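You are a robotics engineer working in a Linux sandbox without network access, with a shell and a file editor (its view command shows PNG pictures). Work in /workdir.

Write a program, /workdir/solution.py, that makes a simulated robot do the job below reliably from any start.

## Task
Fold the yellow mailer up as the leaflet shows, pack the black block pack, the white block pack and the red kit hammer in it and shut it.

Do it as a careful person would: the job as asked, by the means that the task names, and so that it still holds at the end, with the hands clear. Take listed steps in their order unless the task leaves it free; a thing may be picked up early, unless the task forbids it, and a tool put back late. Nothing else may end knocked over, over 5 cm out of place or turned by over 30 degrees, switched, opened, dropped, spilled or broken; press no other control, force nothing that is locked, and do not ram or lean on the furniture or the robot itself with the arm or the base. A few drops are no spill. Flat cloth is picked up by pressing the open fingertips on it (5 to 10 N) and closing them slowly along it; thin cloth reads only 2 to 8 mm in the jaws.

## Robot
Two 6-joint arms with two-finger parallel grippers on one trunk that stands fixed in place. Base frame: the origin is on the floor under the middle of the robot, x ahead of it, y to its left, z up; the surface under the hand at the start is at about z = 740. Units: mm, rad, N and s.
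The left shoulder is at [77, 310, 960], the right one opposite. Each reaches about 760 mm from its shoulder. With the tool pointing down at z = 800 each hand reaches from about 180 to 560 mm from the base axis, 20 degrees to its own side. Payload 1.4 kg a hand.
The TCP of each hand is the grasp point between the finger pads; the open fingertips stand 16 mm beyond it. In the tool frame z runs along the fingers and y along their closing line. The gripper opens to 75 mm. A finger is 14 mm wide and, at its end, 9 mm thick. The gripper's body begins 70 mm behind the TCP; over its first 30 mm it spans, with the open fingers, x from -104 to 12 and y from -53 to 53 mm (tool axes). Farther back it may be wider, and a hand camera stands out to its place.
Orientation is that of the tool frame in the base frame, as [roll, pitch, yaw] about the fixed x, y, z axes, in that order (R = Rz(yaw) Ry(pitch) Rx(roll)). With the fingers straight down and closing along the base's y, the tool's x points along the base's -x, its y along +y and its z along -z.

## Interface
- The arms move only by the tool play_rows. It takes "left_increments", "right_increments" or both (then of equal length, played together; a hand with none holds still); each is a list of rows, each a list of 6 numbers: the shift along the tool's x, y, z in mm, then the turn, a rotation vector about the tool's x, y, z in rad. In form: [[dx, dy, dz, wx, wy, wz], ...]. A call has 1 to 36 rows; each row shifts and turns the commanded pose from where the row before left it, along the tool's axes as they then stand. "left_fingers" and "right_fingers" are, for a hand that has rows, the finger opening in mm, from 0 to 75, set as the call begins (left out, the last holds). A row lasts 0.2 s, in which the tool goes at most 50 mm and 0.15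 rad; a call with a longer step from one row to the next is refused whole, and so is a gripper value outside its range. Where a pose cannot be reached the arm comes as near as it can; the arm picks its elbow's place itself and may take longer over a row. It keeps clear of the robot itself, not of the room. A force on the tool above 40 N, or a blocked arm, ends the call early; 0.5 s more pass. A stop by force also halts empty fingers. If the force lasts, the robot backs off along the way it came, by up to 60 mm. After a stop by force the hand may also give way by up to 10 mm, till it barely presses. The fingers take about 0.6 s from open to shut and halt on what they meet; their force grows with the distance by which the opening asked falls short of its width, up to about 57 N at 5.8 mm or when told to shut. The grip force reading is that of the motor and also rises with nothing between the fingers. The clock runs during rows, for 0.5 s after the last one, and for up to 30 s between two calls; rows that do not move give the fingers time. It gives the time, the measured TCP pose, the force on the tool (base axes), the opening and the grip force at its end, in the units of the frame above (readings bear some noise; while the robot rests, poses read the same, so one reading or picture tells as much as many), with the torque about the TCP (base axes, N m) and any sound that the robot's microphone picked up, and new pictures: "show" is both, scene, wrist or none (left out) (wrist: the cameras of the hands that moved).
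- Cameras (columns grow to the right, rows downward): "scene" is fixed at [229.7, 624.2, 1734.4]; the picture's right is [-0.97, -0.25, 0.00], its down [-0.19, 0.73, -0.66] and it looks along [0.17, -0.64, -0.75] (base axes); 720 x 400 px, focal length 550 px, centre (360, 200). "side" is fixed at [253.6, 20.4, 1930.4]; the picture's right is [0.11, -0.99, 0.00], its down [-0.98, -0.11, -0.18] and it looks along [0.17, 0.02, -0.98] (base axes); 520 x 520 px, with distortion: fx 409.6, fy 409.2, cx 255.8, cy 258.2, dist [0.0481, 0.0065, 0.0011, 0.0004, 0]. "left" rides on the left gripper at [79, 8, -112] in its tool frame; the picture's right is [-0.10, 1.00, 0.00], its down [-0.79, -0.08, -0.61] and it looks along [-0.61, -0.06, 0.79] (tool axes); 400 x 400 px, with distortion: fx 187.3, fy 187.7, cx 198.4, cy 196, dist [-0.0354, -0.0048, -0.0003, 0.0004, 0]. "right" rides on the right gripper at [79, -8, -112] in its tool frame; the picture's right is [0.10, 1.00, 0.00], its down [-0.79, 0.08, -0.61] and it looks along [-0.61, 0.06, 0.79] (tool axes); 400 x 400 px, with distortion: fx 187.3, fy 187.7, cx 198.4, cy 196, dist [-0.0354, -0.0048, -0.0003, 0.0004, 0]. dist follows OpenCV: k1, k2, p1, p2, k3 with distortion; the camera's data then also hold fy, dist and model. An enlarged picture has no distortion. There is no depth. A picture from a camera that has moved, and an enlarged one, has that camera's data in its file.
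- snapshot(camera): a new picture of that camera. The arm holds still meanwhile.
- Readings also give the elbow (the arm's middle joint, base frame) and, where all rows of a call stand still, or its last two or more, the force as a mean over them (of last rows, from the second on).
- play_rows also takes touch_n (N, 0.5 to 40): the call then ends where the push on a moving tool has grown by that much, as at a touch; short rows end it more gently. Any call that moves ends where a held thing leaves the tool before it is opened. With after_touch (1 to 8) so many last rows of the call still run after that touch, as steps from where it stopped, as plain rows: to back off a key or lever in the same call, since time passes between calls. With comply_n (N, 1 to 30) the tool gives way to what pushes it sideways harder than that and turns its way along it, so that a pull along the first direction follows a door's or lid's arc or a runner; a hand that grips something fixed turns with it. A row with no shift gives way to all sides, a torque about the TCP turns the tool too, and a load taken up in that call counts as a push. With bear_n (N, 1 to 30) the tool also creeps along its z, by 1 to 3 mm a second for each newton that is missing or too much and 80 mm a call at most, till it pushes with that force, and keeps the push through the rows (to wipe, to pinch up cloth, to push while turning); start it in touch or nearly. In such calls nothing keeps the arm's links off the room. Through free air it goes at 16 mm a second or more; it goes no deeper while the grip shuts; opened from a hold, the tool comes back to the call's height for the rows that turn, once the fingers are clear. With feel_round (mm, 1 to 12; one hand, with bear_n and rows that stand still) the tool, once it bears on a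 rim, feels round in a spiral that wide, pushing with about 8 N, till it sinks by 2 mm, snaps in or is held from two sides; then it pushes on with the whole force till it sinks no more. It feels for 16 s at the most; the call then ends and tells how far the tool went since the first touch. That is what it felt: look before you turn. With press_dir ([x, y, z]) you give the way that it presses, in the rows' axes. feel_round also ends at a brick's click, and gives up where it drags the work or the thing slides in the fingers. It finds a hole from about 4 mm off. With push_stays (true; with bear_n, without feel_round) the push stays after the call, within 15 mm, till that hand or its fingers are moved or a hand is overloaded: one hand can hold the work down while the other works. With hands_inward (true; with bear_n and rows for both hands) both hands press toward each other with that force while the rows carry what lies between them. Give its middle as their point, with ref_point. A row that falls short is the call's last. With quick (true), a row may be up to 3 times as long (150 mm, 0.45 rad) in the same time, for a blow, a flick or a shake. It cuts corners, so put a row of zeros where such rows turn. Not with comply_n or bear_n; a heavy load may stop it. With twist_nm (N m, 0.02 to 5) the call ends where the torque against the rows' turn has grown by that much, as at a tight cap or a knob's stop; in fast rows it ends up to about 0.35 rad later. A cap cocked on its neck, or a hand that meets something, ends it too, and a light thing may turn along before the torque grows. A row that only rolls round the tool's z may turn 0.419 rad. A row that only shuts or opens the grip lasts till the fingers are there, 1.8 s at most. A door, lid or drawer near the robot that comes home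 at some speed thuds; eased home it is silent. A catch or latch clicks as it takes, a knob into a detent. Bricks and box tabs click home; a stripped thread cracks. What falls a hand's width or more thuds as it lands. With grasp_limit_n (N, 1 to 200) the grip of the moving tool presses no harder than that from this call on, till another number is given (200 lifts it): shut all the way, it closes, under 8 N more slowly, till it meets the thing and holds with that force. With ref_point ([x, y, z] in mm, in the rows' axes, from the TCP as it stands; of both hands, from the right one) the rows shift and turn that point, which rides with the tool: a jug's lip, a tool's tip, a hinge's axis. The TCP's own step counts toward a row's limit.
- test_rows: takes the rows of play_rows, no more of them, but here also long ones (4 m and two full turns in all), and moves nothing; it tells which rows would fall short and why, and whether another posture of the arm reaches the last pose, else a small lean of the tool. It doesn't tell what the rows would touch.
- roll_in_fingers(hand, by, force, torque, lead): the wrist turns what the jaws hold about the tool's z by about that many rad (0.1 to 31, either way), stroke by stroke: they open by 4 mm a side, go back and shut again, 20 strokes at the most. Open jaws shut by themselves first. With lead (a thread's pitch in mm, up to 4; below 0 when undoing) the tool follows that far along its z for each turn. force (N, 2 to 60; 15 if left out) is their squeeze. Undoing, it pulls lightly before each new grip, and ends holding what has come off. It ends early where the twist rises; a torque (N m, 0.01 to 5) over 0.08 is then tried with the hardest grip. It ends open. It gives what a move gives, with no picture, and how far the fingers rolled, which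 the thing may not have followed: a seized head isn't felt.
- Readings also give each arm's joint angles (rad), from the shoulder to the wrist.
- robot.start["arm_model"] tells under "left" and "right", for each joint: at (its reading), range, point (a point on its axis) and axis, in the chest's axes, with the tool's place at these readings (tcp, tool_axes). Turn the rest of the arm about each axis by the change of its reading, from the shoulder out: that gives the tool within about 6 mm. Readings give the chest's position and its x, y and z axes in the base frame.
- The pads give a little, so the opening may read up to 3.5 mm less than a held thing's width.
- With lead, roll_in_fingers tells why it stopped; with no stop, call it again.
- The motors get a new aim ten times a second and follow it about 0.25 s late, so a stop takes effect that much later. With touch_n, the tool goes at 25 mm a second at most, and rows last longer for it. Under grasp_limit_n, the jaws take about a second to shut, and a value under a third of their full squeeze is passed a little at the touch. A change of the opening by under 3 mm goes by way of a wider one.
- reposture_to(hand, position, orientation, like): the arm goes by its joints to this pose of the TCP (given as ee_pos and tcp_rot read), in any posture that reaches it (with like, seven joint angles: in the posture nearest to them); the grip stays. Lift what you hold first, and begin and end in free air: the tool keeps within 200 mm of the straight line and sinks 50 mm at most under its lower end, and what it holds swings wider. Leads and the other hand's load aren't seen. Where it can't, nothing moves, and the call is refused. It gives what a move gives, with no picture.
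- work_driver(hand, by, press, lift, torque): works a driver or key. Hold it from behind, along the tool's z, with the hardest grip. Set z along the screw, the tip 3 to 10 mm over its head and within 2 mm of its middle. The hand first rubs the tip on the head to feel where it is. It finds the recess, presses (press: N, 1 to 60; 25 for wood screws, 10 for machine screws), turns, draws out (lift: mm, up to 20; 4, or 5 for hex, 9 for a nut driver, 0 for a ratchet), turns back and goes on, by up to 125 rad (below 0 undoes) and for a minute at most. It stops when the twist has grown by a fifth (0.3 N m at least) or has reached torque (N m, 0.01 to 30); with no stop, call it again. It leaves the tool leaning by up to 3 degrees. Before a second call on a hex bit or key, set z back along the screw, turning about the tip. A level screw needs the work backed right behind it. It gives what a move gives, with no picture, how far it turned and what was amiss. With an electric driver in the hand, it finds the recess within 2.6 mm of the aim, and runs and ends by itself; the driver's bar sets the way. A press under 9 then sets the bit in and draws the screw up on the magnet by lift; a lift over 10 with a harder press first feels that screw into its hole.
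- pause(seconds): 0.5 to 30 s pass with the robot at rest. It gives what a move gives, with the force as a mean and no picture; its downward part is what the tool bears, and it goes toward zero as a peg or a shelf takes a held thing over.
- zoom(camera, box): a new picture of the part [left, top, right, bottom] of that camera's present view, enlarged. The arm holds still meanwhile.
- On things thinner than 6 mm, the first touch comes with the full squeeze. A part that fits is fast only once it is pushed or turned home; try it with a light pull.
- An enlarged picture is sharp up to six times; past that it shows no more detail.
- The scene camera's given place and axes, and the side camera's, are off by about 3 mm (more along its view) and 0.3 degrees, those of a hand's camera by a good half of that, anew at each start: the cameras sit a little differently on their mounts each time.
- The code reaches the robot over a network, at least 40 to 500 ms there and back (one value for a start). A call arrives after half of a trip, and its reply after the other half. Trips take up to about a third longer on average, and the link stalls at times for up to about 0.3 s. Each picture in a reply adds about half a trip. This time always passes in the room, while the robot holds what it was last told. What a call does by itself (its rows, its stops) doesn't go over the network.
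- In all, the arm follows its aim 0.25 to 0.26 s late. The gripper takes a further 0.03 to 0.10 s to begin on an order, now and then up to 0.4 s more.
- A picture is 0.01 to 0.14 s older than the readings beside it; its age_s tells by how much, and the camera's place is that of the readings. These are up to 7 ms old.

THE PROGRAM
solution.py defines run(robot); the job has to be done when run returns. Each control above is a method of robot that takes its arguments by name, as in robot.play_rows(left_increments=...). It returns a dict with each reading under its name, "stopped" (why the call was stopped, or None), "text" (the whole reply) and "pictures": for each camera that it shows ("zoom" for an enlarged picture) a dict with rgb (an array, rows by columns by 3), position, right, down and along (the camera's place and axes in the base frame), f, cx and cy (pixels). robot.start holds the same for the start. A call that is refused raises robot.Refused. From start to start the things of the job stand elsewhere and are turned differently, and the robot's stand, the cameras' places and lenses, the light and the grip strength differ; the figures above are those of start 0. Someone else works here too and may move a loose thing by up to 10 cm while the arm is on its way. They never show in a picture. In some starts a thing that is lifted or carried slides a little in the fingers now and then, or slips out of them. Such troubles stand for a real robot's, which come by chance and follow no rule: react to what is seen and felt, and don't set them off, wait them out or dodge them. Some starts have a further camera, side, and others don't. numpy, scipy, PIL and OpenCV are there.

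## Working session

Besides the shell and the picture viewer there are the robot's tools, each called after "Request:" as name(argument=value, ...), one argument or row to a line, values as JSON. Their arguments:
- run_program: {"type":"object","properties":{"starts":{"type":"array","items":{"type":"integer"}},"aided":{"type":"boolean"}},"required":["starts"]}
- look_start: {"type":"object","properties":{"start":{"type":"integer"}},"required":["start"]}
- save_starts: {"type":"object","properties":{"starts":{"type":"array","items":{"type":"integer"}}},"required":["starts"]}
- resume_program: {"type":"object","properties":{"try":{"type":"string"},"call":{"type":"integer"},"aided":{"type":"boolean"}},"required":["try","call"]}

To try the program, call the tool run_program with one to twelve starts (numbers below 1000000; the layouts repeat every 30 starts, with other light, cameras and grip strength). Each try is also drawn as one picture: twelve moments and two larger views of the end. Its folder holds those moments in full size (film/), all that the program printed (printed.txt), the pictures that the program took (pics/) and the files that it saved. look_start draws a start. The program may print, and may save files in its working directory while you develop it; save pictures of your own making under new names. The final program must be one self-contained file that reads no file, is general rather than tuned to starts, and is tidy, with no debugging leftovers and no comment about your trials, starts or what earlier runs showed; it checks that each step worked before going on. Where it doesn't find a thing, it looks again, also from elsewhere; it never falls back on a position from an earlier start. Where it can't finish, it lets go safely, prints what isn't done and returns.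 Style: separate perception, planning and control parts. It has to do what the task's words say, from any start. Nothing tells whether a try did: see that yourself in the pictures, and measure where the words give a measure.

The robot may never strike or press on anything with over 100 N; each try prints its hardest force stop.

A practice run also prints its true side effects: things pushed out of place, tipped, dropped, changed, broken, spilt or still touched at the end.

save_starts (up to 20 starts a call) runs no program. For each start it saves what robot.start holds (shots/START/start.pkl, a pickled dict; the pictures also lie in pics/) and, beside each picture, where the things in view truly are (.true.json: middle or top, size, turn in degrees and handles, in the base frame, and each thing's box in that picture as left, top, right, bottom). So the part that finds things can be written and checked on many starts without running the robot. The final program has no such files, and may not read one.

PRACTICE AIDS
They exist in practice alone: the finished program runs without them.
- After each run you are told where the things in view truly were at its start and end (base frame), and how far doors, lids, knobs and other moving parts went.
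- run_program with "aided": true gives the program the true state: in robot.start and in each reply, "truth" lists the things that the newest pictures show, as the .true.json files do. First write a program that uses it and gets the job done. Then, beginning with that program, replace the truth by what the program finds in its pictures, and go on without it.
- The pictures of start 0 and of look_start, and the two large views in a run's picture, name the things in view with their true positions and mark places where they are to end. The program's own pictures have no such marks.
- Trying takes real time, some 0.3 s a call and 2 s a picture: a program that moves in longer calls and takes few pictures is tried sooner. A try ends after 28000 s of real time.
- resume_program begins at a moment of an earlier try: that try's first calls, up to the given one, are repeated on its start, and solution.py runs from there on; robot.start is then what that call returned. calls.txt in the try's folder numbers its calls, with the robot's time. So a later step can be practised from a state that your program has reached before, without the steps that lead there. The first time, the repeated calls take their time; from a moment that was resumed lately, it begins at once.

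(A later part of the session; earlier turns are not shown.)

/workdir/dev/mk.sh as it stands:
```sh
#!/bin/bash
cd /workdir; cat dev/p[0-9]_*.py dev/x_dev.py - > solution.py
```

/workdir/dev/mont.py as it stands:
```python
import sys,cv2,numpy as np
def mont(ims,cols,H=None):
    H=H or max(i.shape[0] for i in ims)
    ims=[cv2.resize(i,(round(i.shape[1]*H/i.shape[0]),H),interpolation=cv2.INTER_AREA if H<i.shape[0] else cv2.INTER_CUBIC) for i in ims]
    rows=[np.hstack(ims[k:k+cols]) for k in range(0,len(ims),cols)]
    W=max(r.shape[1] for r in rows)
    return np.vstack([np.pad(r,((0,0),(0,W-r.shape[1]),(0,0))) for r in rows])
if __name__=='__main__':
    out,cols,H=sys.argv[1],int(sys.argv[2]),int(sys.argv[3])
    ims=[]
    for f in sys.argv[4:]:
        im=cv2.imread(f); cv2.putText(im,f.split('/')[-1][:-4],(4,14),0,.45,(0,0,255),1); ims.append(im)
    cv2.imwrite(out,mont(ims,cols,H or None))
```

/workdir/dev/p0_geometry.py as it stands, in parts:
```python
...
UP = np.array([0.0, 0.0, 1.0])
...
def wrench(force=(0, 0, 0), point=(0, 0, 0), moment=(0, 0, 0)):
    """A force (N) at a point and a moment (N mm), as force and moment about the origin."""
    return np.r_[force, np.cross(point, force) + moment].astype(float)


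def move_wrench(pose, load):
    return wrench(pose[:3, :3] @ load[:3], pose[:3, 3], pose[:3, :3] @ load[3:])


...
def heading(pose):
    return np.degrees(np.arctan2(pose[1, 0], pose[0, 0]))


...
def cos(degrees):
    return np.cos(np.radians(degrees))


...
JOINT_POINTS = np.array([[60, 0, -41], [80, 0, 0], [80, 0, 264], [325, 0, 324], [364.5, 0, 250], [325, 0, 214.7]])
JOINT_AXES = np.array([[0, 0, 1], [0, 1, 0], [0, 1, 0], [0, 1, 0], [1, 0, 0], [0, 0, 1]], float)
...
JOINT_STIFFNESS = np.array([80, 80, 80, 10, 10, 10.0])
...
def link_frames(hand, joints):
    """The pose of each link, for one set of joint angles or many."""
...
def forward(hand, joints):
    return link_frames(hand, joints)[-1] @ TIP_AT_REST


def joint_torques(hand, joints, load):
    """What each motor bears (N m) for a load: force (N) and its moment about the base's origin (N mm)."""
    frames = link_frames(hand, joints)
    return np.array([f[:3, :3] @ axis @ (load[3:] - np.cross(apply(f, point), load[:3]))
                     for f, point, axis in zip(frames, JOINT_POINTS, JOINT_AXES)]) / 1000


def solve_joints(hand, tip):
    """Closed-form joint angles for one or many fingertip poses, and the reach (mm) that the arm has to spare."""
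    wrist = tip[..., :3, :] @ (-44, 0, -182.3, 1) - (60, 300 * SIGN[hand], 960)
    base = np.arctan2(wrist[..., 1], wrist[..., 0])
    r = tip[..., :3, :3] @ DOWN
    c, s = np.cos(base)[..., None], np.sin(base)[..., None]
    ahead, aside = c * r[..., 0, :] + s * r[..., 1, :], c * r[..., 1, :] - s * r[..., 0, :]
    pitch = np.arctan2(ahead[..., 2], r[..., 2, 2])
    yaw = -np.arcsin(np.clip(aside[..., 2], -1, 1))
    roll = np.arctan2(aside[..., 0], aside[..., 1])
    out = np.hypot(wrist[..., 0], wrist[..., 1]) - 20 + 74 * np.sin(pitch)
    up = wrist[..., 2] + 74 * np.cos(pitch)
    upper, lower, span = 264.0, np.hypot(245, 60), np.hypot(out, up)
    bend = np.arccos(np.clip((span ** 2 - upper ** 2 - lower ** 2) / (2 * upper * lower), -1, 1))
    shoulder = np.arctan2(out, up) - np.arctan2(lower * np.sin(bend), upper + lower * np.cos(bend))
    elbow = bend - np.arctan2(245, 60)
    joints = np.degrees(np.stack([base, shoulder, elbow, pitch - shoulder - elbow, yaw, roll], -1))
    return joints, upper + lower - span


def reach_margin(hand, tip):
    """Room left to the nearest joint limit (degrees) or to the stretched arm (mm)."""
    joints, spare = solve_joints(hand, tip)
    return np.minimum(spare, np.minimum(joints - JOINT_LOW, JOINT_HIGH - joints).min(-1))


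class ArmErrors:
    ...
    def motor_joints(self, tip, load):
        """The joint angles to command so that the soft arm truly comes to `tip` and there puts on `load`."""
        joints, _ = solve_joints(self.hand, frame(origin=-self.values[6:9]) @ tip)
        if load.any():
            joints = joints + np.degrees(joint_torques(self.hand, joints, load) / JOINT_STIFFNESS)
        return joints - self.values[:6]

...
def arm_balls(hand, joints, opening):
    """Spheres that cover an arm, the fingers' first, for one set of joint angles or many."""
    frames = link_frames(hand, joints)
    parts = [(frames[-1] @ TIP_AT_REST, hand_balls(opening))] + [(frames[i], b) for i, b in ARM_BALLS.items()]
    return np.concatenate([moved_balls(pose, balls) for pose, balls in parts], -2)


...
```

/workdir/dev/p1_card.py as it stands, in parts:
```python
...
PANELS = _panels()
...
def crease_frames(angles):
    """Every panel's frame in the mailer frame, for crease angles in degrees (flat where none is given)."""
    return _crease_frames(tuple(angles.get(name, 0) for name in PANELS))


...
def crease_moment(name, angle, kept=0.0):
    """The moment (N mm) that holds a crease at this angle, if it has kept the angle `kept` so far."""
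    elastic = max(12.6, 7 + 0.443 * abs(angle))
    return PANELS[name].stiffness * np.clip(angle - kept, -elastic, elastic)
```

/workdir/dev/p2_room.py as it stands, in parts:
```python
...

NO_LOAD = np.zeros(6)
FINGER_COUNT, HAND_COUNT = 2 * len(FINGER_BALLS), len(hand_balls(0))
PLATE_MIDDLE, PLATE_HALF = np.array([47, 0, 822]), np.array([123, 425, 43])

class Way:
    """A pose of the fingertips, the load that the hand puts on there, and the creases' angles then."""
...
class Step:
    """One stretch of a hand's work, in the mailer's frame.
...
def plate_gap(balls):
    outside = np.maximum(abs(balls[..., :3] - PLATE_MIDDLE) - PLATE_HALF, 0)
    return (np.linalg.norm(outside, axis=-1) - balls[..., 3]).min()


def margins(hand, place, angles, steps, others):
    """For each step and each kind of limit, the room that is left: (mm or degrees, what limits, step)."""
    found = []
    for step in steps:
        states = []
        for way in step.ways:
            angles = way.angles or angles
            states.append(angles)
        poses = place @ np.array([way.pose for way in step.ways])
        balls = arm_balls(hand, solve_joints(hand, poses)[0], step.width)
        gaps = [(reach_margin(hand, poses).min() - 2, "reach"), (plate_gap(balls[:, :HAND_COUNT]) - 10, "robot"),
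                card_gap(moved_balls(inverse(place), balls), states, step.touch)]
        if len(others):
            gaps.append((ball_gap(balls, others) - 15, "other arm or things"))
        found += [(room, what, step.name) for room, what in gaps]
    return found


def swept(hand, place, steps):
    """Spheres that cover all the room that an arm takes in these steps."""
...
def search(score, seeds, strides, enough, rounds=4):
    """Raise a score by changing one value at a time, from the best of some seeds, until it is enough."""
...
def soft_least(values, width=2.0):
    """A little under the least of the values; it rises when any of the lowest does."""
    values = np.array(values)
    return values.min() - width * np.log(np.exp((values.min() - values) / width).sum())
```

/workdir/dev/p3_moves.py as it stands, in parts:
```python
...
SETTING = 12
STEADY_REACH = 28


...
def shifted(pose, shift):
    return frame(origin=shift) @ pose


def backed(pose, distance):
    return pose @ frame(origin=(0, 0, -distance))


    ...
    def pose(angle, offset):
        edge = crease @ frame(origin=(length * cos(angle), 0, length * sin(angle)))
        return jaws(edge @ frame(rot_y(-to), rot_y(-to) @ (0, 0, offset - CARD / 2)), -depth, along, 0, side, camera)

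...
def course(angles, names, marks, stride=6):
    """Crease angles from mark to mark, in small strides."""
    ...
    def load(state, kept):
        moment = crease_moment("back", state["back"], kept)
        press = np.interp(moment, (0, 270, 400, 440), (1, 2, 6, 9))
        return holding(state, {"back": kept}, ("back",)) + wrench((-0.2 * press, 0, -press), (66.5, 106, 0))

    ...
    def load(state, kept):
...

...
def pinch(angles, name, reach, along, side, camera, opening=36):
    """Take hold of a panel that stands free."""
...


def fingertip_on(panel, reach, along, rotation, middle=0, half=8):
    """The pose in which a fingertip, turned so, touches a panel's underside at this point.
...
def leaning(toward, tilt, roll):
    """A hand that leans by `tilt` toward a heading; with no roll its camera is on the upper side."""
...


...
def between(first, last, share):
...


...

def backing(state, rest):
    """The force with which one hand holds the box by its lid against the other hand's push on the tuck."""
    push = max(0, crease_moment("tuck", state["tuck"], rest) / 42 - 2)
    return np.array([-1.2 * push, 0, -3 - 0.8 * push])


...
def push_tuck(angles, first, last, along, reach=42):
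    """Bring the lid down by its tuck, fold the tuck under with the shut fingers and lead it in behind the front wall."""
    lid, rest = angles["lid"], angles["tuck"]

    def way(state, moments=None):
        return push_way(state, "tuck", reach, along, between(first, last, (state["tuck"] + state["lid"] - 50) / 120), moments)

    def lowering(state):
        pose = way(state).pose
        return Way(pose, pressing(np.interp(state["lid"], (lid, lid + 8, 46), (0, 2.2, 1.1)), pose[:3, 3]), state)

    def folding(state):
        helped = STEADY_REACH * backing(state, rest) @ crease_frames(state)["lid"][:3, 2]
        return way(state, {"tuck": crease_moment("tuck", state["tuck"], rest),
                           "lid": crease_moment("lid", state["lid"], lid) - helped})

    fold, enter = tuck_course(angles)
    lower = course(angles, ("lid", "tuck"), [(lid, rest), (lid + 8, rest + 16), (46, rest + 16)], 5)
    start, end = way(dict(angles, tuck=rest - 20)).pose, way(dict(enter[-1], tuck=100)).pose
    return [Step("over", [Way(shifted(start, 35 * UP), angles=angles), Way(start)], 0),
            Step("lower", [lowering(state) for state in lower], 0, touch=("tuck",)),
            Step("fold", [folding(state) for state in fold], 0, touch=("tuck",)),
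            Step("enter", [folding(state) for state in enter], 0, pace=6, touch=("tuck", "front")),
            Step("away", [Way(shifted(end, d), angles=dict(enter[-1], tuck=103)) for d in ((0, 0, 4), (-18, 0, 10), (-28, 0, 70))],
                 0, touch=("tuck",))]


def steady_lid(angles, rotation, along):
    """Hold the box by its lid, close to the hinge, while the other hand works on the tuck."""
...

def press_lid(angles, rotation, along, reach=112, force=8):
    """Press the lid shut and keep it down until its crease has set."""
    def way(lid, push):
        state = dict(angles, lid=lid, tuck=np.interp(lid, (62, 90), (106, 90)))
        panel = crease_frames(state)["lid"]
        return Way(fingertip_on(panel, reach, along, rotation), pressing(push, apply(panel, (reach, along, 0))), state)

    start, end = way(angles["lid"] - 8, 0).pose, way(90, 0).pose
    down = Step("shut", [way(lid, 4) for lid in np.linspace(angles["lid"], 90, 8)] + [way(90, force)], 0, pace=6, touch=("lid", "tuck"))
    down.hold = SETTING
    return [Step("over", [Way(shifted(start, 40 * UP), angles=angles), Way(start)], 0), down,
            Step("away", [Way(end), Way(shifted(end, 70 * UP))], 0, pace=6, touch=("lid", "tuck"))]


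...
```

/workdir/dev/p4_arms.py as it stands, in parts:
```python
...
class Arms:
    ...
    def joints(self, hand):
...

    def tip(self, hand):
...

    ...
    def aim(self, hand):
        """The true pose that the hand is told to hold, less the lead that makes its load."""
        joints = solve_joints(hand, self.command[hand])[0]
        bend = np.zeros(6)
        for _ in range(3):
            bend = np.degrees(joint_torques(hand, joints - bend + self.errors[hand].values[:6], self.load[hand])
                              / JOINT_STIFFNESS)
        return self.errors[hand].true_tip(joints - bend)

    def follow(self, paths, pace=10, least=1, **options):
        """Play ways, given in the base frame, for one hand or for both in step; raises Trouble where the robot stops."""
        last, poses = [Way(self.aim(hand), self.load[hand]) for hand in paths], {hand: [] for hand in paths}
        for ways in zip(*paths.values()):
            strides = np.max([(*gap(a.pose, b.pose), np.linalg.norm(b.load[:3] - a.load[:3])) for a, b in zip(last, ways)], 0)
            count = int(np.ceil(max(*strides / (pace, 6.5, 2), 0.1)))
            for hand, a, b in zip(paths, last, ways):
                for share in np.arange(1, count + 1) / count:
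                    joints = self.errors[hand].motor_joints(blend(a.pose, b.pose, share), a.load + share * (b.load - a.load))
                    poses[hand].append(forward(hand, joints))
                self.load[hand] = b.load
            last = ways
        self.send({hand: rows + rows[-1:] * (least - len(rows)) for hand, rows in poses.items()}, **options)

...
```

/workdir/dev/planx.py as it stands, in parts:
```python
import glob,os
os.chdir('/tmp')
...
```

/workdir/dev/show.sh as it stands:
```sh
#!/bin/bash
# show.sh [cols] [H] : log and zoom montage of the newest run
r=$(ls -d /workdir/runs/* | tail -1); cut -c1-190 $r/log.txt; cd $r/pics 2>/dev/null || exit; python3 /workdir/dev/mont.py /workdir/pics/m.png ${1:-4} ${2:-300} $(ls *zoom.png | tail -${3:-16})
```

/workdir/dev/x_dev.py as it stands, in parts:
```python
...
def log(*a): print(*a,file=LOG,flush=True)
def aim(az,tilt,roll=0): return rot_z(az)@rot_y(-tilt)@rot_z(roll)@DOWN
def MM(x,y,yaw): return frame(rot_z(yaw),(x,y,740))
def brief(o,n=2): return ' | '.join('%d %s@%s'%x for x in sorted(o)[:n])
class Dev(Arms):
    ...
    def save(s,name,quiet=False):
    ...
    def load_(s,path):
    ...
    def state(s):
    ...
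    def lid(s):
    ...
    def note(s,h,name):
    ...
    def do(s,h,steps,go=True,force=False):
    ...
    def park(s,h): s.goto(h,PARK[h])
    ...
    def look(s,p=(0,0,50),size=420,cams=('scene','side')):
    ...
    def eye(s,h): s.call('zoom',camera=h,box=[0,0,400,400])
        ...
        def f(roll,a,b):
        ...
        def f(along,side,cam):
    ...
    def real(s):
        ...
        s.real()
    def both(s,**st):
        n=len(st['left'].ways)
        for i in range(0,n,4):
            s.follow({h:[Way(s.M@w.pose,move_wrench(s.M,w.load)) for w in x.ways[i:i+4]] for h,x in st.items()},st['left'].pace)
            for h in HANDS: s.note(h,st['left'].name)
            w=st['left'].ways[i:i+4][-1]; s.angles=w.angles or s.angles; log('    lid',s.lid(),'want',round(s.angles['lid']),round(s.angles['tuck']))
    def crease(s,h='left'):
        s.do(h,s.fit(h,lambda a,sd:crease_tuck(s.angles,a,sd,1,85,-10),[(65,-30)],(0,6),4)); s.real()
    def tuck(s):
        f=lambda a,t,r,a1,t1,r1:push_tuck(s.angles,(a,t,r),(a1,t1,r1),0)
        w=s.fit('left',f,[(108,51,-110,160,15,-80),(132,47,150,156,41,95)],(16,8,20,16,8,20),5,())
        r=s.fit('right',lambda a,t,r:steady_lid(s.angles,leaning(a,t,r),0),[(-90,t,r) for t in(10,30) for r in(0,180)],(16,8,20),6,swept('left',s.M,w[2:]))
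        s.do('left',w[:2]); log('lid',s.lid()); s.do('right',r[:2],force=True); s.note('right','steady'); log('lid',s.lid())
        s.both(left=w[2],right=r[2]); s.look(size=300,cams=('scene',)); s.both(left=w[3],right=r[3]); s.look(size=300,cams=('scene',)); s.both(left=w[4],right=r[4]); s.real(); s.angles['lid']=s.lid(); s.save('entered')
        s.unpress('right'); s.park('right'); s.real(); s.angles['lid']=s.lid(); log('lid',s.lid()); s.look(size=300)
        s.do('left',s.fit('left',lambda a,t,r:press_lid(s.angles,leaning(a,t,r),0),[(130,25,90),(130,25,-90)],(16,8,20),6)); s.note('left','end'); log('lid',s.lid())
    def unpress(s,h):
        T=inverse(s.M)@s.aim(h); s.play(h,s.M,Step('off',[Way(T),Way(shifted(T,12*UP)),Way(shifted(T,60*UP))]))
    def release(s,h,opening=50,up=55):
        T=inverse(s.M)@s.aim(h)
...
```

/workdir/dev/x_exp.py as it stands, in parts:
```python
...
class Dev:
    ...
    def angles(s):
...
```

```bash
cd /workdir; cat > /tmp/a.py <<'E'
exec(open('/workdir/dev/planx.py').read())
d=pickle.load(open('/workdir/runs/082_start0/winged.pkl','rb')); A=d['angles']; A.update(back=90,lid=0,tuck=50)
def fit(h,M,f,seeds,strides,oth=(),enough=14):
    mg=lambda *p:margins(h,M,A,f(*p),oth)
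    v,b=search(lambda *p:soft_least([m[0] for m in mg(*p)]),seeds,strides,enough,3); print('  ',h,np.round(v),brief(mg(*v),3)); return f(*v)
for M in (MM(400,-100,0),MM(400,-100,-20),MM(390,-60,-35),MM(420,-140,-35)):
  print(M[:2,3],heading(M))
  fit('right',M,lambda s:pinch(A,'front',47,58,s,1),[(-35,)],(6,))
  for seeds in ([(132,47,150,156,41,95),(116,49,135,154,58,95),(150,45,120,170,45,95)],[(108,51,-110,160,30,-80)]):
    w=fit('left',M,lambda a,t,r,a1,t1,r1:[x for x in push_tuck(A,(a,t,r),(a1,t1,r1),0) if x.name!='away'],seeds,(16,8,20,16,8,20))
    fit('right',M,lambda a,t,r:steady_lid(A,leaning(a,t,r),0),[(a,t,r) for a in(-90,-60) for t in(15,35) for r in(0,180,90,-90)],(16,8,20),swept('left',M,w[2:]))
E
time python3 /tmp/a.py
```

```text
[ 400. -100.] 0.0
   right [-42.] 6 right top@close | 6 right top@down | 7 right inner@over
   left [100.  57. 175. 154.  54.  95.] 7 lid@enter | 8 reach@enter | 10 tuck@fold
   right [-106.   43. -100.] 12 lid@away | 12 lid@enter | 12 lid@fold
   left [ 108.   43. -120.  128.   42.  -80.] 10 tuck@fold | 11 tuck@lower | 11 tuck@enter
   right [-110.   35.  180.] 11 lid@away | 11 lid@enter | 12 lid@fold
[ 400. -100.] -20.0
   right [8.] 10 tuck@over | 10 front@close | 12 left wing@down
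   left [126.  45.  70. 162.  53.  90.] 9 tuck@fold | 11 tuck@lower | 11 tuck@enter
   right [-110.   35.  180.] 11 lid@away | 11 lid@enter | 12 lid@fold
   left [ 124.   43. -130.  120.   52. -110.] 10 tuck@fold | 11 tuck@lower | 12 tuck@enter
   right [-106.   43. -100.] 12 lid@away | 12 lid@enter | 12 lid@fold
[390. -60.] -35.0
   right [-11.] 10 front@close | 19 front@over | 27 front@down
   left [130.  41.  70. 170.  45.  95.] 9 tuck@fold | 10 tuck@lower | 11 tuck@enter
   right [-110.   35.  180.] 11 lid@away | 11 lid@enter | 12 lid@fold
   left [ 116.   55. -170.  128.   66. -110.] 10 tuck@fold | 11 tuck@lower | 11 front@enter
   right [-106.   43. -100.] 12 lid@away | 12 lid@enter | 12 lid@fold
[ 420. -140.] -35.0
   right [-23.] 10 front@close | 15 tuck@down | 17 front@over
   left [170.  45. 110. 170.  45.  95.] 9 tuck@fold | 10 tuck@lower | 11 tuck@enter
   right [-110.   35.  180.] 11 lid@away | 11 lid@enter | 12 lid@fold
   left [ 144.   51. -150.  160.   50.  -80.] 9 tuck@fold | 11 tuck@lower | 11 tuck@enter
   right [-110.   35.  180.] 11 lid@away | 11 lid@enter | 12 lid@fold
real	0m28.655s
user	0m26.257s
sys	0m1.251s
```

```bash
cd /workdir; python3 - <<'E'
p='dev/p3_moves.py'; s=open(p).read()
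s=s.replace("(0, 2.2, 1.1)), pose[:3, 3])","(0, 3.5, 2.5)), pose[:3, 3])")
s=s.replace('''"lid": crease_moment("lid", state["lid"], lid) - helped})''','''"lid": crease_moment("lid", state["lid"], lid) + 130 - helped})''')
s=s.replace('''            Step("away", [Way(shifted(end, d), angles=dict(enter[-1], tuck=103)) for d in ((0, 0, 4), (-18, 0, 10), (-28, 0, 70))],
                 0, touch=("tuck",))]''','''            Step("away", [Way(backed(shifted(end, (-x, 0, 4)), d), angles=dict(enter[-1], tuck=103))
                          for x, d in ((0, 0), (10, 15), (10, 60))], 0, touch=("tuck",))]''')
open(p,'w').write(s)
p='dev/p0_geometry.py'; s=open(p).read()
s=s.replace('''def solve_joints(hand, tip):''','''def compliance(hand, joints):
    """How far (mm) the fingertips give way for each newton on them, as a matrix."""
    levers = np.array([joint_torques(hand, joints, wrench(axis, forward(hand, joints)[:3, 3])) for axis in np.eye(3)])
    return 1000 * levers / JOINT_STIFFNESS @ levers.T


def solve_joints(hand, tip):''')
open(p,'w').write(s)
p='dev/p4_arms.py'; s=open(p).read()
s=s.replace('''    def follow(self,''','''    def shortfall(self, hand):
        """The further force that would bring the fingertips to their aim."""
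        return np.linalg.solve(compliance(hand, self.joints(hand)), (self.aim(hand) - self.tip(hand))[:3, 3])

    def follow(self,''')
open(p,'w').write(s)
p='dev/x_dev.py'; s=open(p).read()
a=s.index("    def both(s,**st):"); b=s.index("    def crease(s,")
s=s[:a]+'''    def both(s,n=3,mask=(1,0,1),**st):
        L=st['left']; N=len(L.ways)
        for i in list(range(0,N,n))+[N-1]:
            ex={'left':s.extra,'right':np.array([-1,0,-.8])*max(s.extra[0],-1)}
            s.follow({h:[Way(s.M@w.pose,move_wrench(s.M,w.load+wrench(ex[h],w.pose[:3,3]))) for w in x.ways[i:i+n]] for h,x in st.items()},L.pace)
            for h in st: s.note(h,L.name)
            s.extra=np.clip(s.extra+.8*np.array(mask)*(s.M[:3,:3].T@s.shortfall('left')),-5,5)
            w=L.ways[i:i+n][-1]; s.angles=w.angles or s.angles; log('    lid',s.lid(),'want',round(s.angles['lid']),round(s.angles['tuck']),'extra',s.extra)
'''+s[b:]
a=s.index("    def tuck(s):"); b=s.index("    def unpress(s,")
s=s[:a]+'''    def tuck(s):
        s.angles.update(back=90.5,lid=s.lid()); A=dict(s.angles); s.extra=np.zeros(3)
        f=lambda a,t,r,a1,t1,r1:push_tuck(A,(a,t,r),(a1,t1,r1),0)
        w=s.fit('left',f,[(108,43,-120,128,42,-80)],(16,8,20,16,8,20),5,())
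        r=s.fit('right',lambda a,t,r:steady_lid(A,leaning(a,t,r),0),[(-110,35,180)],(16,8,20),6,swept('left',s.M,w[2:]))
        s.do('left',w[:1]); s.both(4,(0,0,1),left=w[1]); s.do('right',r[:2],force=True); s.note('right','steady'); log('lid',s.lid())
        s.both(left=w[2],right=r[2]); s.look(size=300,cams=('scene',)); s.both(left=w[3],right=r[3]); s.look(size=300,cams=('scene',))
        s.follow({h:[Way(s.M@w.pose,move_wrench(s.M,w.load)) for w in x.ways] for h,x in (('left',w[4]),('right',r[4]))}); s.real(); s.angles['lid']=s.lid(); log('lid',s.lid()); s.save('entered')
        s.unpress('right'); s.park('right'); s.real(); s.angles['lid']=s.lid(); log('lid',s.lid(),s.state()); s.look(size=300)
        s.do('left',s.fit('left',lambda a,t,r:press_lid(s.angles,leaning(a,t,r),0),[(130,25,90),(130,25,-90)],(16,8,20),6)); s.note('left','end'); log('lid',s.lid())
'''+s[b:]
open(p,'w').write(s)
E
dev/mk.sh <<'E'
def run(robot):
    d=Dev(robot); d.load_('082_start0/winged')
    d.tuck(); d.park('left'); d.look((0,0,50),320); d.save('shut')
E
```

```text
(no output)
```

Request:
resume_program(
  try="082_start0",
  call=409,
  aided=true,
)

```text
start 0: the program crashed; ended at 1066 s after 15 calls; force stops 0; side effects: kitbox lid is still touched; kitbox flap is still touched; picture: runs/083_start0/film.png
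truly, at the start (base frame, mm): yellow mailer middle [382.0, -214.0, 741.0], turned -98.0 degrees; black block pack middle [414.0, 159.0, 756.0], turned -121.0 degrees; yellow mailer inside top [386.0, -214.0, 743.0], turned -98.0 degrees; white block pack middle [490.0, 122.0, 756.0], turned -118.0 degrees; red kit hammer middle [605.0, 65.0, 756.0], turned -26.0 degrees; black two-by-six brick middle [374.0, 441.0, 746.0], turned -91.0 degrees; black two-by-six brick middle [324.0, 438.0, 746.0], turned 92.0 degrees; yellow two-by-two brick middle [423.0, 453.0, 746.0], turned 95.0 degrees; white base plate middle [380.0, 579.0, 742.0], turned -88.0 degrees; black two-by-four brick middle [426.0, 395.0, 746.0], turned 86.0 degrees; yellow mailer front wall middle [282.0, -200.0, 741.0], turned to 0.0 degrees (shut 90.0, open 0.0); black two-by-four brick middle [374.0, 364.0, 746.0], turned 88.0 degrees; black two-by-four brick middle [324.0, 362.0, 746.0], turned -90.0 degrees; yellow mailer left front ear middle [302.0, -66.0, 741.0], turned to -0.0 degrees (shut 90.0, open 0.0); yellow mailer left outer wall middle [403.0, -71.0, 741.0], turned to 0.0 degrees (shut 90.0, open 0.0); black two-by-four brick middle [420.0, 329.0, 746.0], turned -88.0 degrees
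truly, at the end (base frame, mm): yellow mailer middle [408.0, -109.0, 742.0], turned -93.0 degrees; black block pack middle [414.0, 160.0, 756.0], turned -121.0 degrees; yellow mailer inside top [412.0, -110.0, 743.0], turned -93.0 degrees; white block pack middle [490.0, 122.0, 756.0], turned -118.0 degrees; red kit hammer middle [605.0, 66.0, 756.0], turned -26.0 degrees; yellow mailer lid middle [440.0, -111.0, 868.0], turned to 29.8 degrees (shut 90.0, open 0.0); yellow mailer tuck flap middle [375.0, -108.0, 917.0], turned to 71.3 degrees (shut 90.0, open 0.0); yellow mailer back wall middle [474.0, -112.0, 777.0], turned to 91.1 degrees (shut 90.0, open 0.0); yellow mailer front wall middle [342.0, -106.0, 777.0], turned to 89.7 degrees (shut 90.0, open 0.0); yellow mailer left lid wing middle [421.0, -14.0, 855.0], turned to 93.1 degrees (shut 90.0, open 0.0); yellow mailer right lid wing middle [412.0, -203.0, 855.0], turned to 97.6 degrees (shut 90.0, open 0.0); yellow mailer left wall top middle [413.0, -4.0, 813.0], turned to 77.3 degrees (shut 90.0, open 0.0); yellow mailer right wall top middle [403.0, -214.0, 813.0], turned to 83.8 degrees (shut 90.0, open 0.0); yellow mailer right back ear middle [439.0, -216.0, 775.0], turned to 89.6 degrees (shut 90.0, open 0.0); yellow mailer left inner wall middle [413.0, -8.0, 779.0], turned to 101.9 degrees (shut 90.0, open 0.0); yellow mailer right inner wall middle [403.0, -211.0, 778.0], turned to 95.6 degrees (shut 90.0, open 0.0)
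truly, parts that move: yellow mailer front wall turns from 90 (shut) to 0 (open) degrees: 0 at the start, 0 to 90 on the way, 89.7 at the end; yellow mailer left front ear turns from 90 (shut) to 0 (open) degrees: -0 at the start, -0 to -0 on the way, -0 at the end; yellow mailer left outer wall turns from 90 (shut) to 0 (open) degrees: 0 at the start, 0 to 89.7 on the way, 89.7 at the end; yellow mailer left lid wing turns from 90 (shut) to 0 (open) degrees: 93.1 at the start, 93.1 to 93.1 on the way, 93.1 at the end; yellow mailer left wall top turns from 90 (shut) to 0 (open) degrees: 77.8 at the start, 77.3 to 77.8 on the way, 77.3 at the end; yellow mailer left inner wall turns from 90 (shut) to 0 (open) degrees: 101.5 at the start, 101.5 to 101.9 on the way, 101.9 at the end; yellow mailer right wall top turns from 90 (shut) to 0 (open) degrees: 83.8 at the start, 83.8 to 83.8 on the way, 83.8 at the end; yellow mailer right outer wall turns from 90 (shut) to 0 (open) degrees: 89.6 at the start, 89.6 to 89.6 on the way, 89.6 at the end
Traceback (most recent call last):
  File "solution.py", line 1169, in run
    d.tuck(); d.park('left'); d.look((0,0,50),320); d.save('shut')
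    ~~~~~~^^
  File "solution.py", line 1157, in tuck
    s.both(left=w[2],right=r[2]); s.look(size=300,cams=('scene',)); s.both(left=w[3],right=r[3]); s.look(size=300,cams=('scene',))
    ~~~~~~^^^^^^^^^^^^^^^^^^^^^^
  File "solution.py", line 1145, in both
    s.follow({h:[Way(s.M@w.pose,move_wrench(s.M,w.load+wrench(ex[h],w.pose[:3,3]))) for w in x.ways[i:i+n]] for h,x in st.items()},L.pace)
    ~~~~~~~~^^^^^^^^^^^^^^^^^^^^^^^^^^^^^^^^^^^^^^^^^^^^^^^^^^^^^^^^^^^^^^^^^^^^^^^^^^^^^^^^^^^^^^^^^^^^^^^^^^^^^^^^^^^^^^^^^^^^^^^^^^^^^^
  File "solution.py", line 962, in follow
    self.send({hand: rows + rows[-1:] * (least - len(rows)) for hand, rows in poses.items()}, **options)
    ~~~~~~~~~^^^^^^^^^^^^^^^^^^^^^^^^^^^^^^^^^^^^^^^^^^^^^^^^^^^^^^^^^^^^^^^^^^^^^^^^^^^^^^^^^^^^^^^^^^^
  File "solution.py", line 979, in send
    raise Trouble(stopped)
<run_path>.Trouble: stopped in row 2 (right hand): the arm was blocked (hand on something outside); the commanded pose is now the measured one
```

```bash
cd /workdir; dev/show.sh 3 300 6
```

```text
  fit [ 108   43 -120  128   42  -80] 8
  fit [-110   35  180] 9
412 lower l [ 30   2 217] err [  2   2 -10] 2deg f [-1.3  0.9 -0.4] w 0.0 | [419, -98, 741, 0, 0] tf=66 l=7
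    lid 2 want 1 63 extra [0.  0.  1.9]
413 lower l [ -8   2 208] err [7 2 0] 1deg f [-1.4  0.3 -0.5] w 0.0 | [414, -100, 741, -1, 0] l=10 lwt=77 bw=90 liw=101
    lid 11 want 17 67 extra [0.  0.  2.6]
414 lower l [-40  -3 191] err [15 -3 18] 3deg f [-1.2 -0.7 -2. ] w 0.0 | [403, -107, 741, -3, 0] tf=72 l=19
    lid 20 want 36 67 extra [0.  0.  1.4]
415 lower l [-64  -1 162] err [ 6 -1 10] 2deg f [ 0.7 -1.6 -3.6] w 0.0 | [403, -107, 741, -3, 0] tf=80 l=32
    lid 33 want 46 67 extra [ 0.   0.  -0.5]
416 lower l [-70   1 153] err [0 1 1] 0deg f [ 0.3 -0.4 -3.5] w 0.0 | [403, -107, 741, -3, 0] l=37
    lid 38 want 46 67 extra [ 0.   0.  -0.9]
419 steady r [46 -5 96] err [-7 -5 -4] 2deg f [ 0.9  0.9 -3.1] w 0.5 | [403, -107, 741, -3, 0] 
lid 39
420 fold l [-69   1 142] err [ 0  1 -1] 1deg f [ 2.2 -0.2 -3.3] w 0.0 | [403, -107, 741, -3, 0] tf=89 l=39
420 fold r [44 -5 94] err [-8 -5 -5] 2deg f [-0.4  0.8 -3.6] w 0.5 | [403, -107, 741, -3, 0] 
    lid 41 want 47 76 extra [-0.   0.  -0.8]
421 fold l [-61   1 134] err [3 1 2] 1deg f [ 3.7 -0.3 -3.8] w 0.0 | [403, -107, 741, -3, 0] tf=107
421 fold r [42 -4 93] err [-10  -4  -6] 3deg f [-2.4  0.7 -4.7] w 0.5 | [403, -107, 741, -3, 0] 
    lid 41 want 48 90 extra [-0.3  0.  -1. ]
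422 fold l [-61   1 122] err [-4  1 -1] 1deg f [ 7.2 -1.1 -5.3] w 0.0 | [403, -107, 742, -3, 0] tf=114 l=36
422 fold r [42 -5 93] err [-10  -5  -6] 3deg f [-4.1  0.8 -6. ] w 0.5 | [403, -107, 742, -3, 0] 
    lid 37 want 49 104 extra [ 1.1  0.  -2.1]
423 fold l [-63   1 107] err [-12   1  -9] 4deg f [10.4 -0.7 -5.9] w 0.0 | [404, -107, 745, -3, 3] l=46
423 fold r [41 -5 89] err [-10  -5  -9] 3deg f [-7.   0.3 -6.3] w 0.5 | [404, -107, 745, -3, 3] 
    lid 45 want 50 118 extra [ 3.   0.  -2.3]
   TEXT stopped in row 2 (right hand): the arm was blocked (hand on something outside); the commanded pose is now the measured one
```

```bash
cd /workdir; ls runs/083_start0/film | head -30; tail -5 runs/083_start0/calls.txt | cut -c1-200; ls runs/082_start0/pics | tail; python3 dev/mont.py pics/m.png 2 420 $(ls runs/082_start0/pics/*zoom.png | tail -4)
```

```text
00_983s.png
01_983s.png
02_983s.png
03_1038s.png
04_1038s.png
05_1038s.png
06_1038s.png
07_1038s.png
08_1038s.png
09_1066s.png
10_1066s.png
11_1066s.png
420 1060.8 s play_rows
421 1062.0 s play_rows
422 1063.3 s play_rows
423 1064.8 s play_rows
424 1066.3 s play_rows
486_zoom.json
486_zoom.png
497_zoom.json
497_zoom.png
499_zoom.json
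499_zoom.png
503_zoom.json
503_zoom.png
504_zoom.json
504_zoom.png
```

View /workdir/pics/m.png

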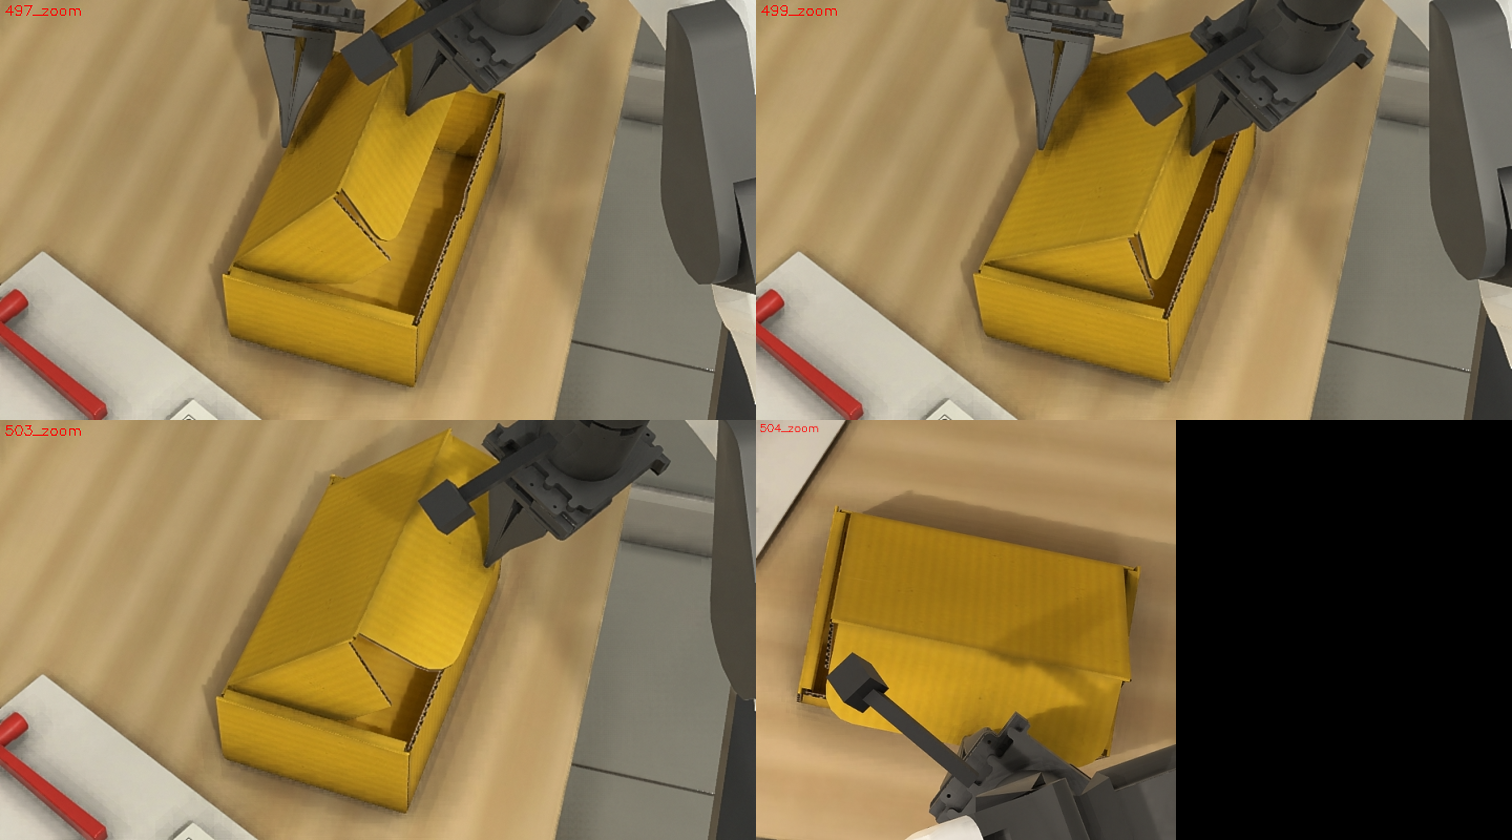

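```bash
cd /workdir
python3 - <<'E'
p='dev/p0_geometry.py'; s=open(p).read()
a=s.index("def joint_torques("); b=s.index("def compliance(")
s=s[:a]+'''def joint_torques(hand, joints, load):
    """What each motor bears (N m) for a load: force (N) and its moment about the base's origin (N mm)."""
    frames = np.stack(link_frames(hand, joints), -3)[..., :3, :]
    axes = (frames[..., :3] @ JOINT_AXES[..., None])[..., 0]
    points = (frames[..., :3] @ JOINT_POINTS[..., None])[..., 0] + frames[..., 3]
    return (axes * (load[..., None, 3:] - np.cross(points, load[..., None, :3]))).sum(-1) / 1000


def joint_bends(hand, joints, load):
    """How far (degrees) each joint gives way under a load."""
    return np.degrees(joint_torques(hand, joints, load) / JOINT_STIFFNESS)


'''+s[b:]
s=s.replace('''        if load.any():
            joints = joints + np.degrees(joint_torques(self.hand, joints, load) / JOINT_STIFFNESS)
        return joints - self.values[:6]''','''        return joints + joint_bends(self.hand, joints, load) - self.values[:6]''')
open(p,'w').write(s)
p='dev/p4_arms.py'; s=open(p).read()
s=s.replace('''            bend = np.degrees(joint_torques(hand, joints - bend + self.errors[hand].values[:6], self.load[hand])
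                              / JOINT_STIFFNESS)''','''            bend = joint_bends(hand, joints - bend + self.errors[hand].values[:6], self.load[hand])''')
open(p,'w').write(s)
p='dev/p2_room.py'; s=open(p).read()
s=s.replace('''        balls = arm_balls(hand, solve_joints(hand, poses)[0], step.width)
        gaps = [(reach_margin(hand, poses).min() - 2, "reach"), (plate_gap(balls[:, :HAND_COUNT]) - 10, "robot"),
''','''        joints = solve_joints(hand, poses)[0]
        bends = joint_bends(hand, joints, np.array([move_wrench(place, way.load) for way in step.ways]))
        balls = arm_balls(hand, joints, step.width)
        reach = min(reach_margin(hand, poses).min(), reach_margin(hand, forward(hand, joints + bends)).min())
        gaps = [(reach - 2, "reach"), (2.5 * (MOST_BEND - abs(bends).max()), "bend"),
                (plate_gap(balls[:, :HAND_COUNT]) - 10, "robot"),
''')
s=s.replace("NO_LOAD = np.zeros(6)\n","NO_LOAD = np.zeros(6)\nMOST_BEND = 13\n")
open(p,'w').write(s)
p='dev/p3_moves.py'; s=open(p).read()
a=s.index("def backing("); b=s.index("def press_lid(")
s=s[:a]+'''def closing_forces(state, rest):
    """The forces on the tuck and on the lid that hold both at their angles and leave the box where it is."""
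    frames = crease_frames(state)
    push = (crease_moment("tuck", state["tuck"], rest) + 40) / TUCK_REACH
    missing = 190 + 2.6 * state["lid"] - push * (TUCK_REACH + PANELS["lid"].length * cos(state["tuck"]))
    on_tuck, on_lid = push * frames["tuck"][:3, 2], max(3, missing / LID_REACH) * frames["lid"][:3, 2]
    drag = np.clip((on_tuck + on_lid)[0], 0, 0.3 * np.linalg.norm(on_lid))
    return on_tuck, on_lid + drag * frames["lid"][:3, 0]


def tuck_course(angles, most=114):
    """The lid's and the tuck's angles while the tuck is folded under, and while it goes in."""
    names = ("lid", "tuck")
    return (course(angles, names, [(44, angles["tuck"] + 24), (48, 95), (50, most)], 5),
            course(angles, names, [(50, most), (68, most)], 3)[1:])


def push_tuck(angles, first, last, along):
    """Bring the lid down by its tuck, fold the tuck under with the shut fingers and lead it in behind the front wall."""
    lid, rest = angles["lid"], angles["tuck"]

    def way(state, force=(0, 0, 0)):
        rotation = between(first, last, (state["tuck"] + state["lid"] - 50) / 120)
        pose = fingertip_on(crease_frames(state)["tuck"], TUCK_REACH, along, rotation)
        return Way(pose, wrench(force, pose[:3, 3]), state)

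    fold, enter = tuck_course(angles)
    lower = course(angles, ("lid", "tuck"), [(lid, rest), (lid + 8, rest + 14), (44, rest + 24)], 5)
    start, end = way(dict(angles, tuck=rest - 20)).pose, way(dict(enter[-1], tuck=100)).pose
    down = [way(state, -UP * np.interp(state["lid"] - lid, (0, 10, 20, 32), (0, 1.6, 2.3, 3.4))) for state in lower]
    return [Step("over", [Way(shifted(start, 35 * UP), angles=angles), Way(start)], 0),
            Step("lower", down, 0, touch=("tuck",)),
            Step("fold", [way(state, closing_forces(state, rest)[0]) for state in fold], 0, touch=("tuck",)),
            Step("enter", [way(state, closing_forces(state, rest)[0]) for state in enter], 0, touch=("tuck", "front")),
            Step("away", [Way(backed(shifted(end, (-x, 0, 4)), d), angles=dict(enter[-1], tuck=103))
                          for x, d in ((0, 0), (10, 15), (10, 60))], 0, touch=("tuck",))]


def steady_lid(angles, rotation, along):
    """Hold the box by its lid, and lower the lid, while the other hand works on the tuck."""
    def way(state, force=None):
        pose = fingertip_on(crease_frames(state)["lid"], LID_REACH, along, rotation)
        return Way(pose, wrench(closing_forces(state, angles["tuck"])[1] if force is None else force, pose[:3, 3]), state)

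    fold, enter = tuck_course(angles)
    start = way(fold[0], (0, 0, 0))
    normal = crease_frames(fold[0])["lid"][:3, 2]
    return [Step("over", [Way(shifted(start.pose, -d * normal), angles=fold[0]) for d in (50, 10)], 0, touch=("lid",)),
            Step("press", [start, way(fold[0], (-0.7, 0, -2.5))], 0, pace=3, touch=("lid",)),
            Step("fold", [way(state) for state in fold], 0, touch=("lid",)),
            Step("enter", [way(state) for state in enter], 0, touch=("lid",)),
            Step("away", [way(enter[-1], (-1.5, 0, -9))] * 3, 0, touch=("lid",))]


'''+s[b:]
s=s.replace("STEADY_REACH = 28\n","LID_REACH = TUCK_REACH = 42\n")
open(p,'w').write(s)
E
cat > /tmp/a.py <<'E'
exec(open('/workdir/dev/planx.py').read())
d=pickle.load(open('/workdir/runs/082_start0/winged.pkl','rb')); A=d['angles']; A.update(back=90,lid=0,tuck=50)
def fit(h,M,f,seeds,strides,oth=(),enough=14):
    mg=lambda *p:margins(h,M,A,f(*p),oth)
    v,b=search(lambda *p:soft_least([m[0] for m in mg(*p)]),seeds,strides,enough,3); print('  ',h,np.round(v),brief(mg(*v),3), 'bend',[round(13-m[0]/2.5) for m in mg(*v) if m[1]=='bend']); return f(*v)
for M in (MM(400,-100,0),MM(400,-150,-25),MM(400,-160,-45)):
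  print(M[:2,3],heading(M))
  fit('right',M,lambda s:pinch(A,'front',47,58,s,1),[(-35,)],(6,))
  for seeds in ([(132,47,150,156,41,95),(150,45,120,170,45,95)],[(108,51,-110,160,30,-80),(144,51,-150,160,50,-80)]):
    w=fit('left',M,lambda a,t,r,a1,t1,r1:push_tuck(A,(a,t,r),(a1,t1,r1),0),seeds,(16,8,20,16,8,20))
    r=fit('right',M,lambda a,t,r:steady_lid(A,leaning(a,t,r),0),[(a,t,r) for a in(-90,-60) for t in(15,35) for r in(0,180,90,-90)],(16,8,20),swept('left',M,w[2:]))
for a,b in zip(w[2].ways+w[3].ways,r[2].ways+r[3].ways): print(round(a.angles['lid']),round(a.angles['tuck']),a.load[:3],b.load[:3])
E
time python3 /tmp/a.py
```

```text
[ 400. -100.] 0.0
   right [-42.] 6 right top@close | 6 right top@down | 7 right inner@over bend [0, 0, 0]
   left [ 88.  51. 235. 152.  51.  95.] 4 lid@enter | 7 front@away | 7 reach@away bend [0, 3, 6, 7, 0]
   right [-82.  47. -80.] 11 lid@away | 11 lid@enter | 12 lid@fold bend [0, 2, 6, 6, 7]
   left [ 104.   43. -110.  160.   30.  -80.] 10 tuck@fold | 10 front@away | 10 tuck@lower bend [0, 3, 4, 6, 0]
   right [-74.  37.   0.] 11 lid@away | 11 lid@enter | 11 lid@fold bend [0, 2, 7, 7, 7]
[ 400. -150.] -25.000000000000004
   right [8.] 9 tuck@over | 10 front@close | 12 left wing@down bend [0, 0, 0]
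   left [158.  45. 120. 170.  45.  95.] 7 front@away | 9 tuck@fold | 9 tuck@lower bend [0, 3, 5, 7, 0]
   right [ -76.   61. -100.] 12 lid@fold | 12 lid@press | 12 lid@away bend [0, 2, 6, 6, 7]
   left [ 116.   51. -120.  160.   30.  -80.] 10 tuck@fold | 10 front@away | 10 tuck@lower bend [0, 3, 6, 8, 0]
   right [ -76.   61. -100.] 12 lid@fold | 12 lid@press | 12 lid@away bend [0, 2, 6, 6, 7]
[ 400. -160.] -45.0
   right [-11.] 10 front@close | 19 front@over | 27 front@down bend [0, 0, 0]
   left [170.  45. 100. 170.  45.  95.] 7 front@away | 9 tuck@fold | 9 tuck@lower bend [0, 3, 6, 9, 0]
   right [-134.   19.  180.] 11 lid@away | 11 lid@enter | 12 lid@fold bend [0, 1, 7, 7, 3]
   left [ 156.   51. -150.  152.   42.  -95.] 8 front@away | 9 tuck@fold | 10 bend@enter bend [0, 3, 6, 9, 0]
   right [-130.   19.  180.] 11 lid@away | 11 lid@enter | 12 lid@fold bend [0, 1, 7, 7, 3]
44 74 [ 1.8  0.  -3.4] [-2.2  0.  -2.1]
45 78 [ 2.4  0.  -3.7] [-2.3  0.  -1.9]
46 82 [ 3.   0.  -3.8] [-2.7  0.  -1.5]
46 87 [ 3.7  0.  -3.9] [-2.7  0.  -1.6]
47 91 [ 4.4  0.  -3.9] [-2.7  0.  -1.6]
48 95 [ 5.1  0.  -3.8] [-2.7  0.  -1.6]
48 100 [ 5.9  0.  -3.7] [-3.7  0.  -2.3]
49 104 [ 6.6  0.  -3.3] [-5.2  0.  -3.3]
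50 109 [ 7.1  0.  -2.8] [-6.6  0.  -4.5]
50 114 [ 7.6  0.  -2.2] [-7.3  0.  -6.5]
53 114 [ 7.7  0.  -1.8] [-7.3  0.  -6.8]
56 114 [ 7.8  0.  -1.4] [-7.4  0.  -7.1]
59 114 [ 7.8  0.  -1. ] [-7.5  0.  -7.4]
62 114 [ 7.9  0.  -0.6] [-7.5  0.  -7.8]
65 114 [ 7.9  0.  -0.1] [-7.3  0.  -8.2]
68 114 [7.9 0.  0.3] [-7.   0.  -8.8]
real	0m28.109s
user	0m26.980s
sys	0m1.129s
```

```bash
cd /workdir; python3 - <<'E'
p='dev/x_dev.py'; s=open(p).read()
a=s.index("    def both(s,"); b=s.index("    def crease(s,")
s=s[:a]+'''    def both(s,n,lead,low,high,**st):
        L=st[lead]; N=len(L.ways); d=None
        for i in list(range(0,N,n))+[N-1]:
            w=L.ways[i:i+n][-1]; s.angles=w.angles; d=-UP if lead=='left' else crease_frames(s.angles)['lid'][:3,2]
            s.follow({h:[Way(s.M@w.pose,move_wrench(s.M,w.load+wrench((h==lead)*s.extra*d,w.pose[:3,3]))) for w in x.ways[i:i+n]] for h,x in st.items()},L.pace)
            for h in st: s.note(h,L.name)
            D=s.M[:3,:3]@d; s.extra=np.clip(s.extra+.8*D@(s.aim(lead)-s.tip(lead))[:3,3]/(D@compliance(lead,s.joints(lead))@D),low,high)
            log('    lid',s.lid(),'want',round(s.angles['lid']),round(s.angles['tuck']),'extra %.1f'%s.extra)
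'''+s[b:]
a=s.index("        s.angles.update(back=90.5"); b=s.index("        s.follow({h:[Way(s.M@w.pose,move_wrench(s.M,w.load)) for w in x.ways] for h,x in (('left',w[4])")
s=s[:a]+'''        s.angles.update(back=90.5,lid=s.lid()); A=dict(s.angles); s.extra=0
        f=lambda a,t,r,a1,t1,r1:push_tuck(A,(a,t,r),(a1,t1,r1),0)
        w=s.fit('left',f,[(104,43,-110,160,30,-80)],(16,8,20,16,8,20),5,())
        r=s.fit('right',lambda a,t,r:steady_lid(A,leaning(a,t,r),0),[(-82,47,-80),(-74,37,0)],(16,8,20),6,swept('left',s.M,w[2:]))
        s.do('left',w[:1]); s.both(3,'left',-.5,3,left=w[1]); s.extra=0; s.do('right',r[:2],force=True); s.note('right','steady'); log('lid',s.lid())
        s.both(3,'right',-2,3,left=w[2],right=r[2]); s.look(size=300,cams=('scene',)); s.both(2,'right',-2,4,left=w[3],right=r[3]); s.look(size=300,cams=('scene',))
'''+s[b:]
open(p,'w').write(s)
E
dev/mk.sh <<'E'
def run(robot):
    d=Dev(robot); d.load_('082_start0/winged')
    d.tuck(); d.park('left'); d.look((0,0,50),320); d.save('shut')
E
```

```text
(no output)
```

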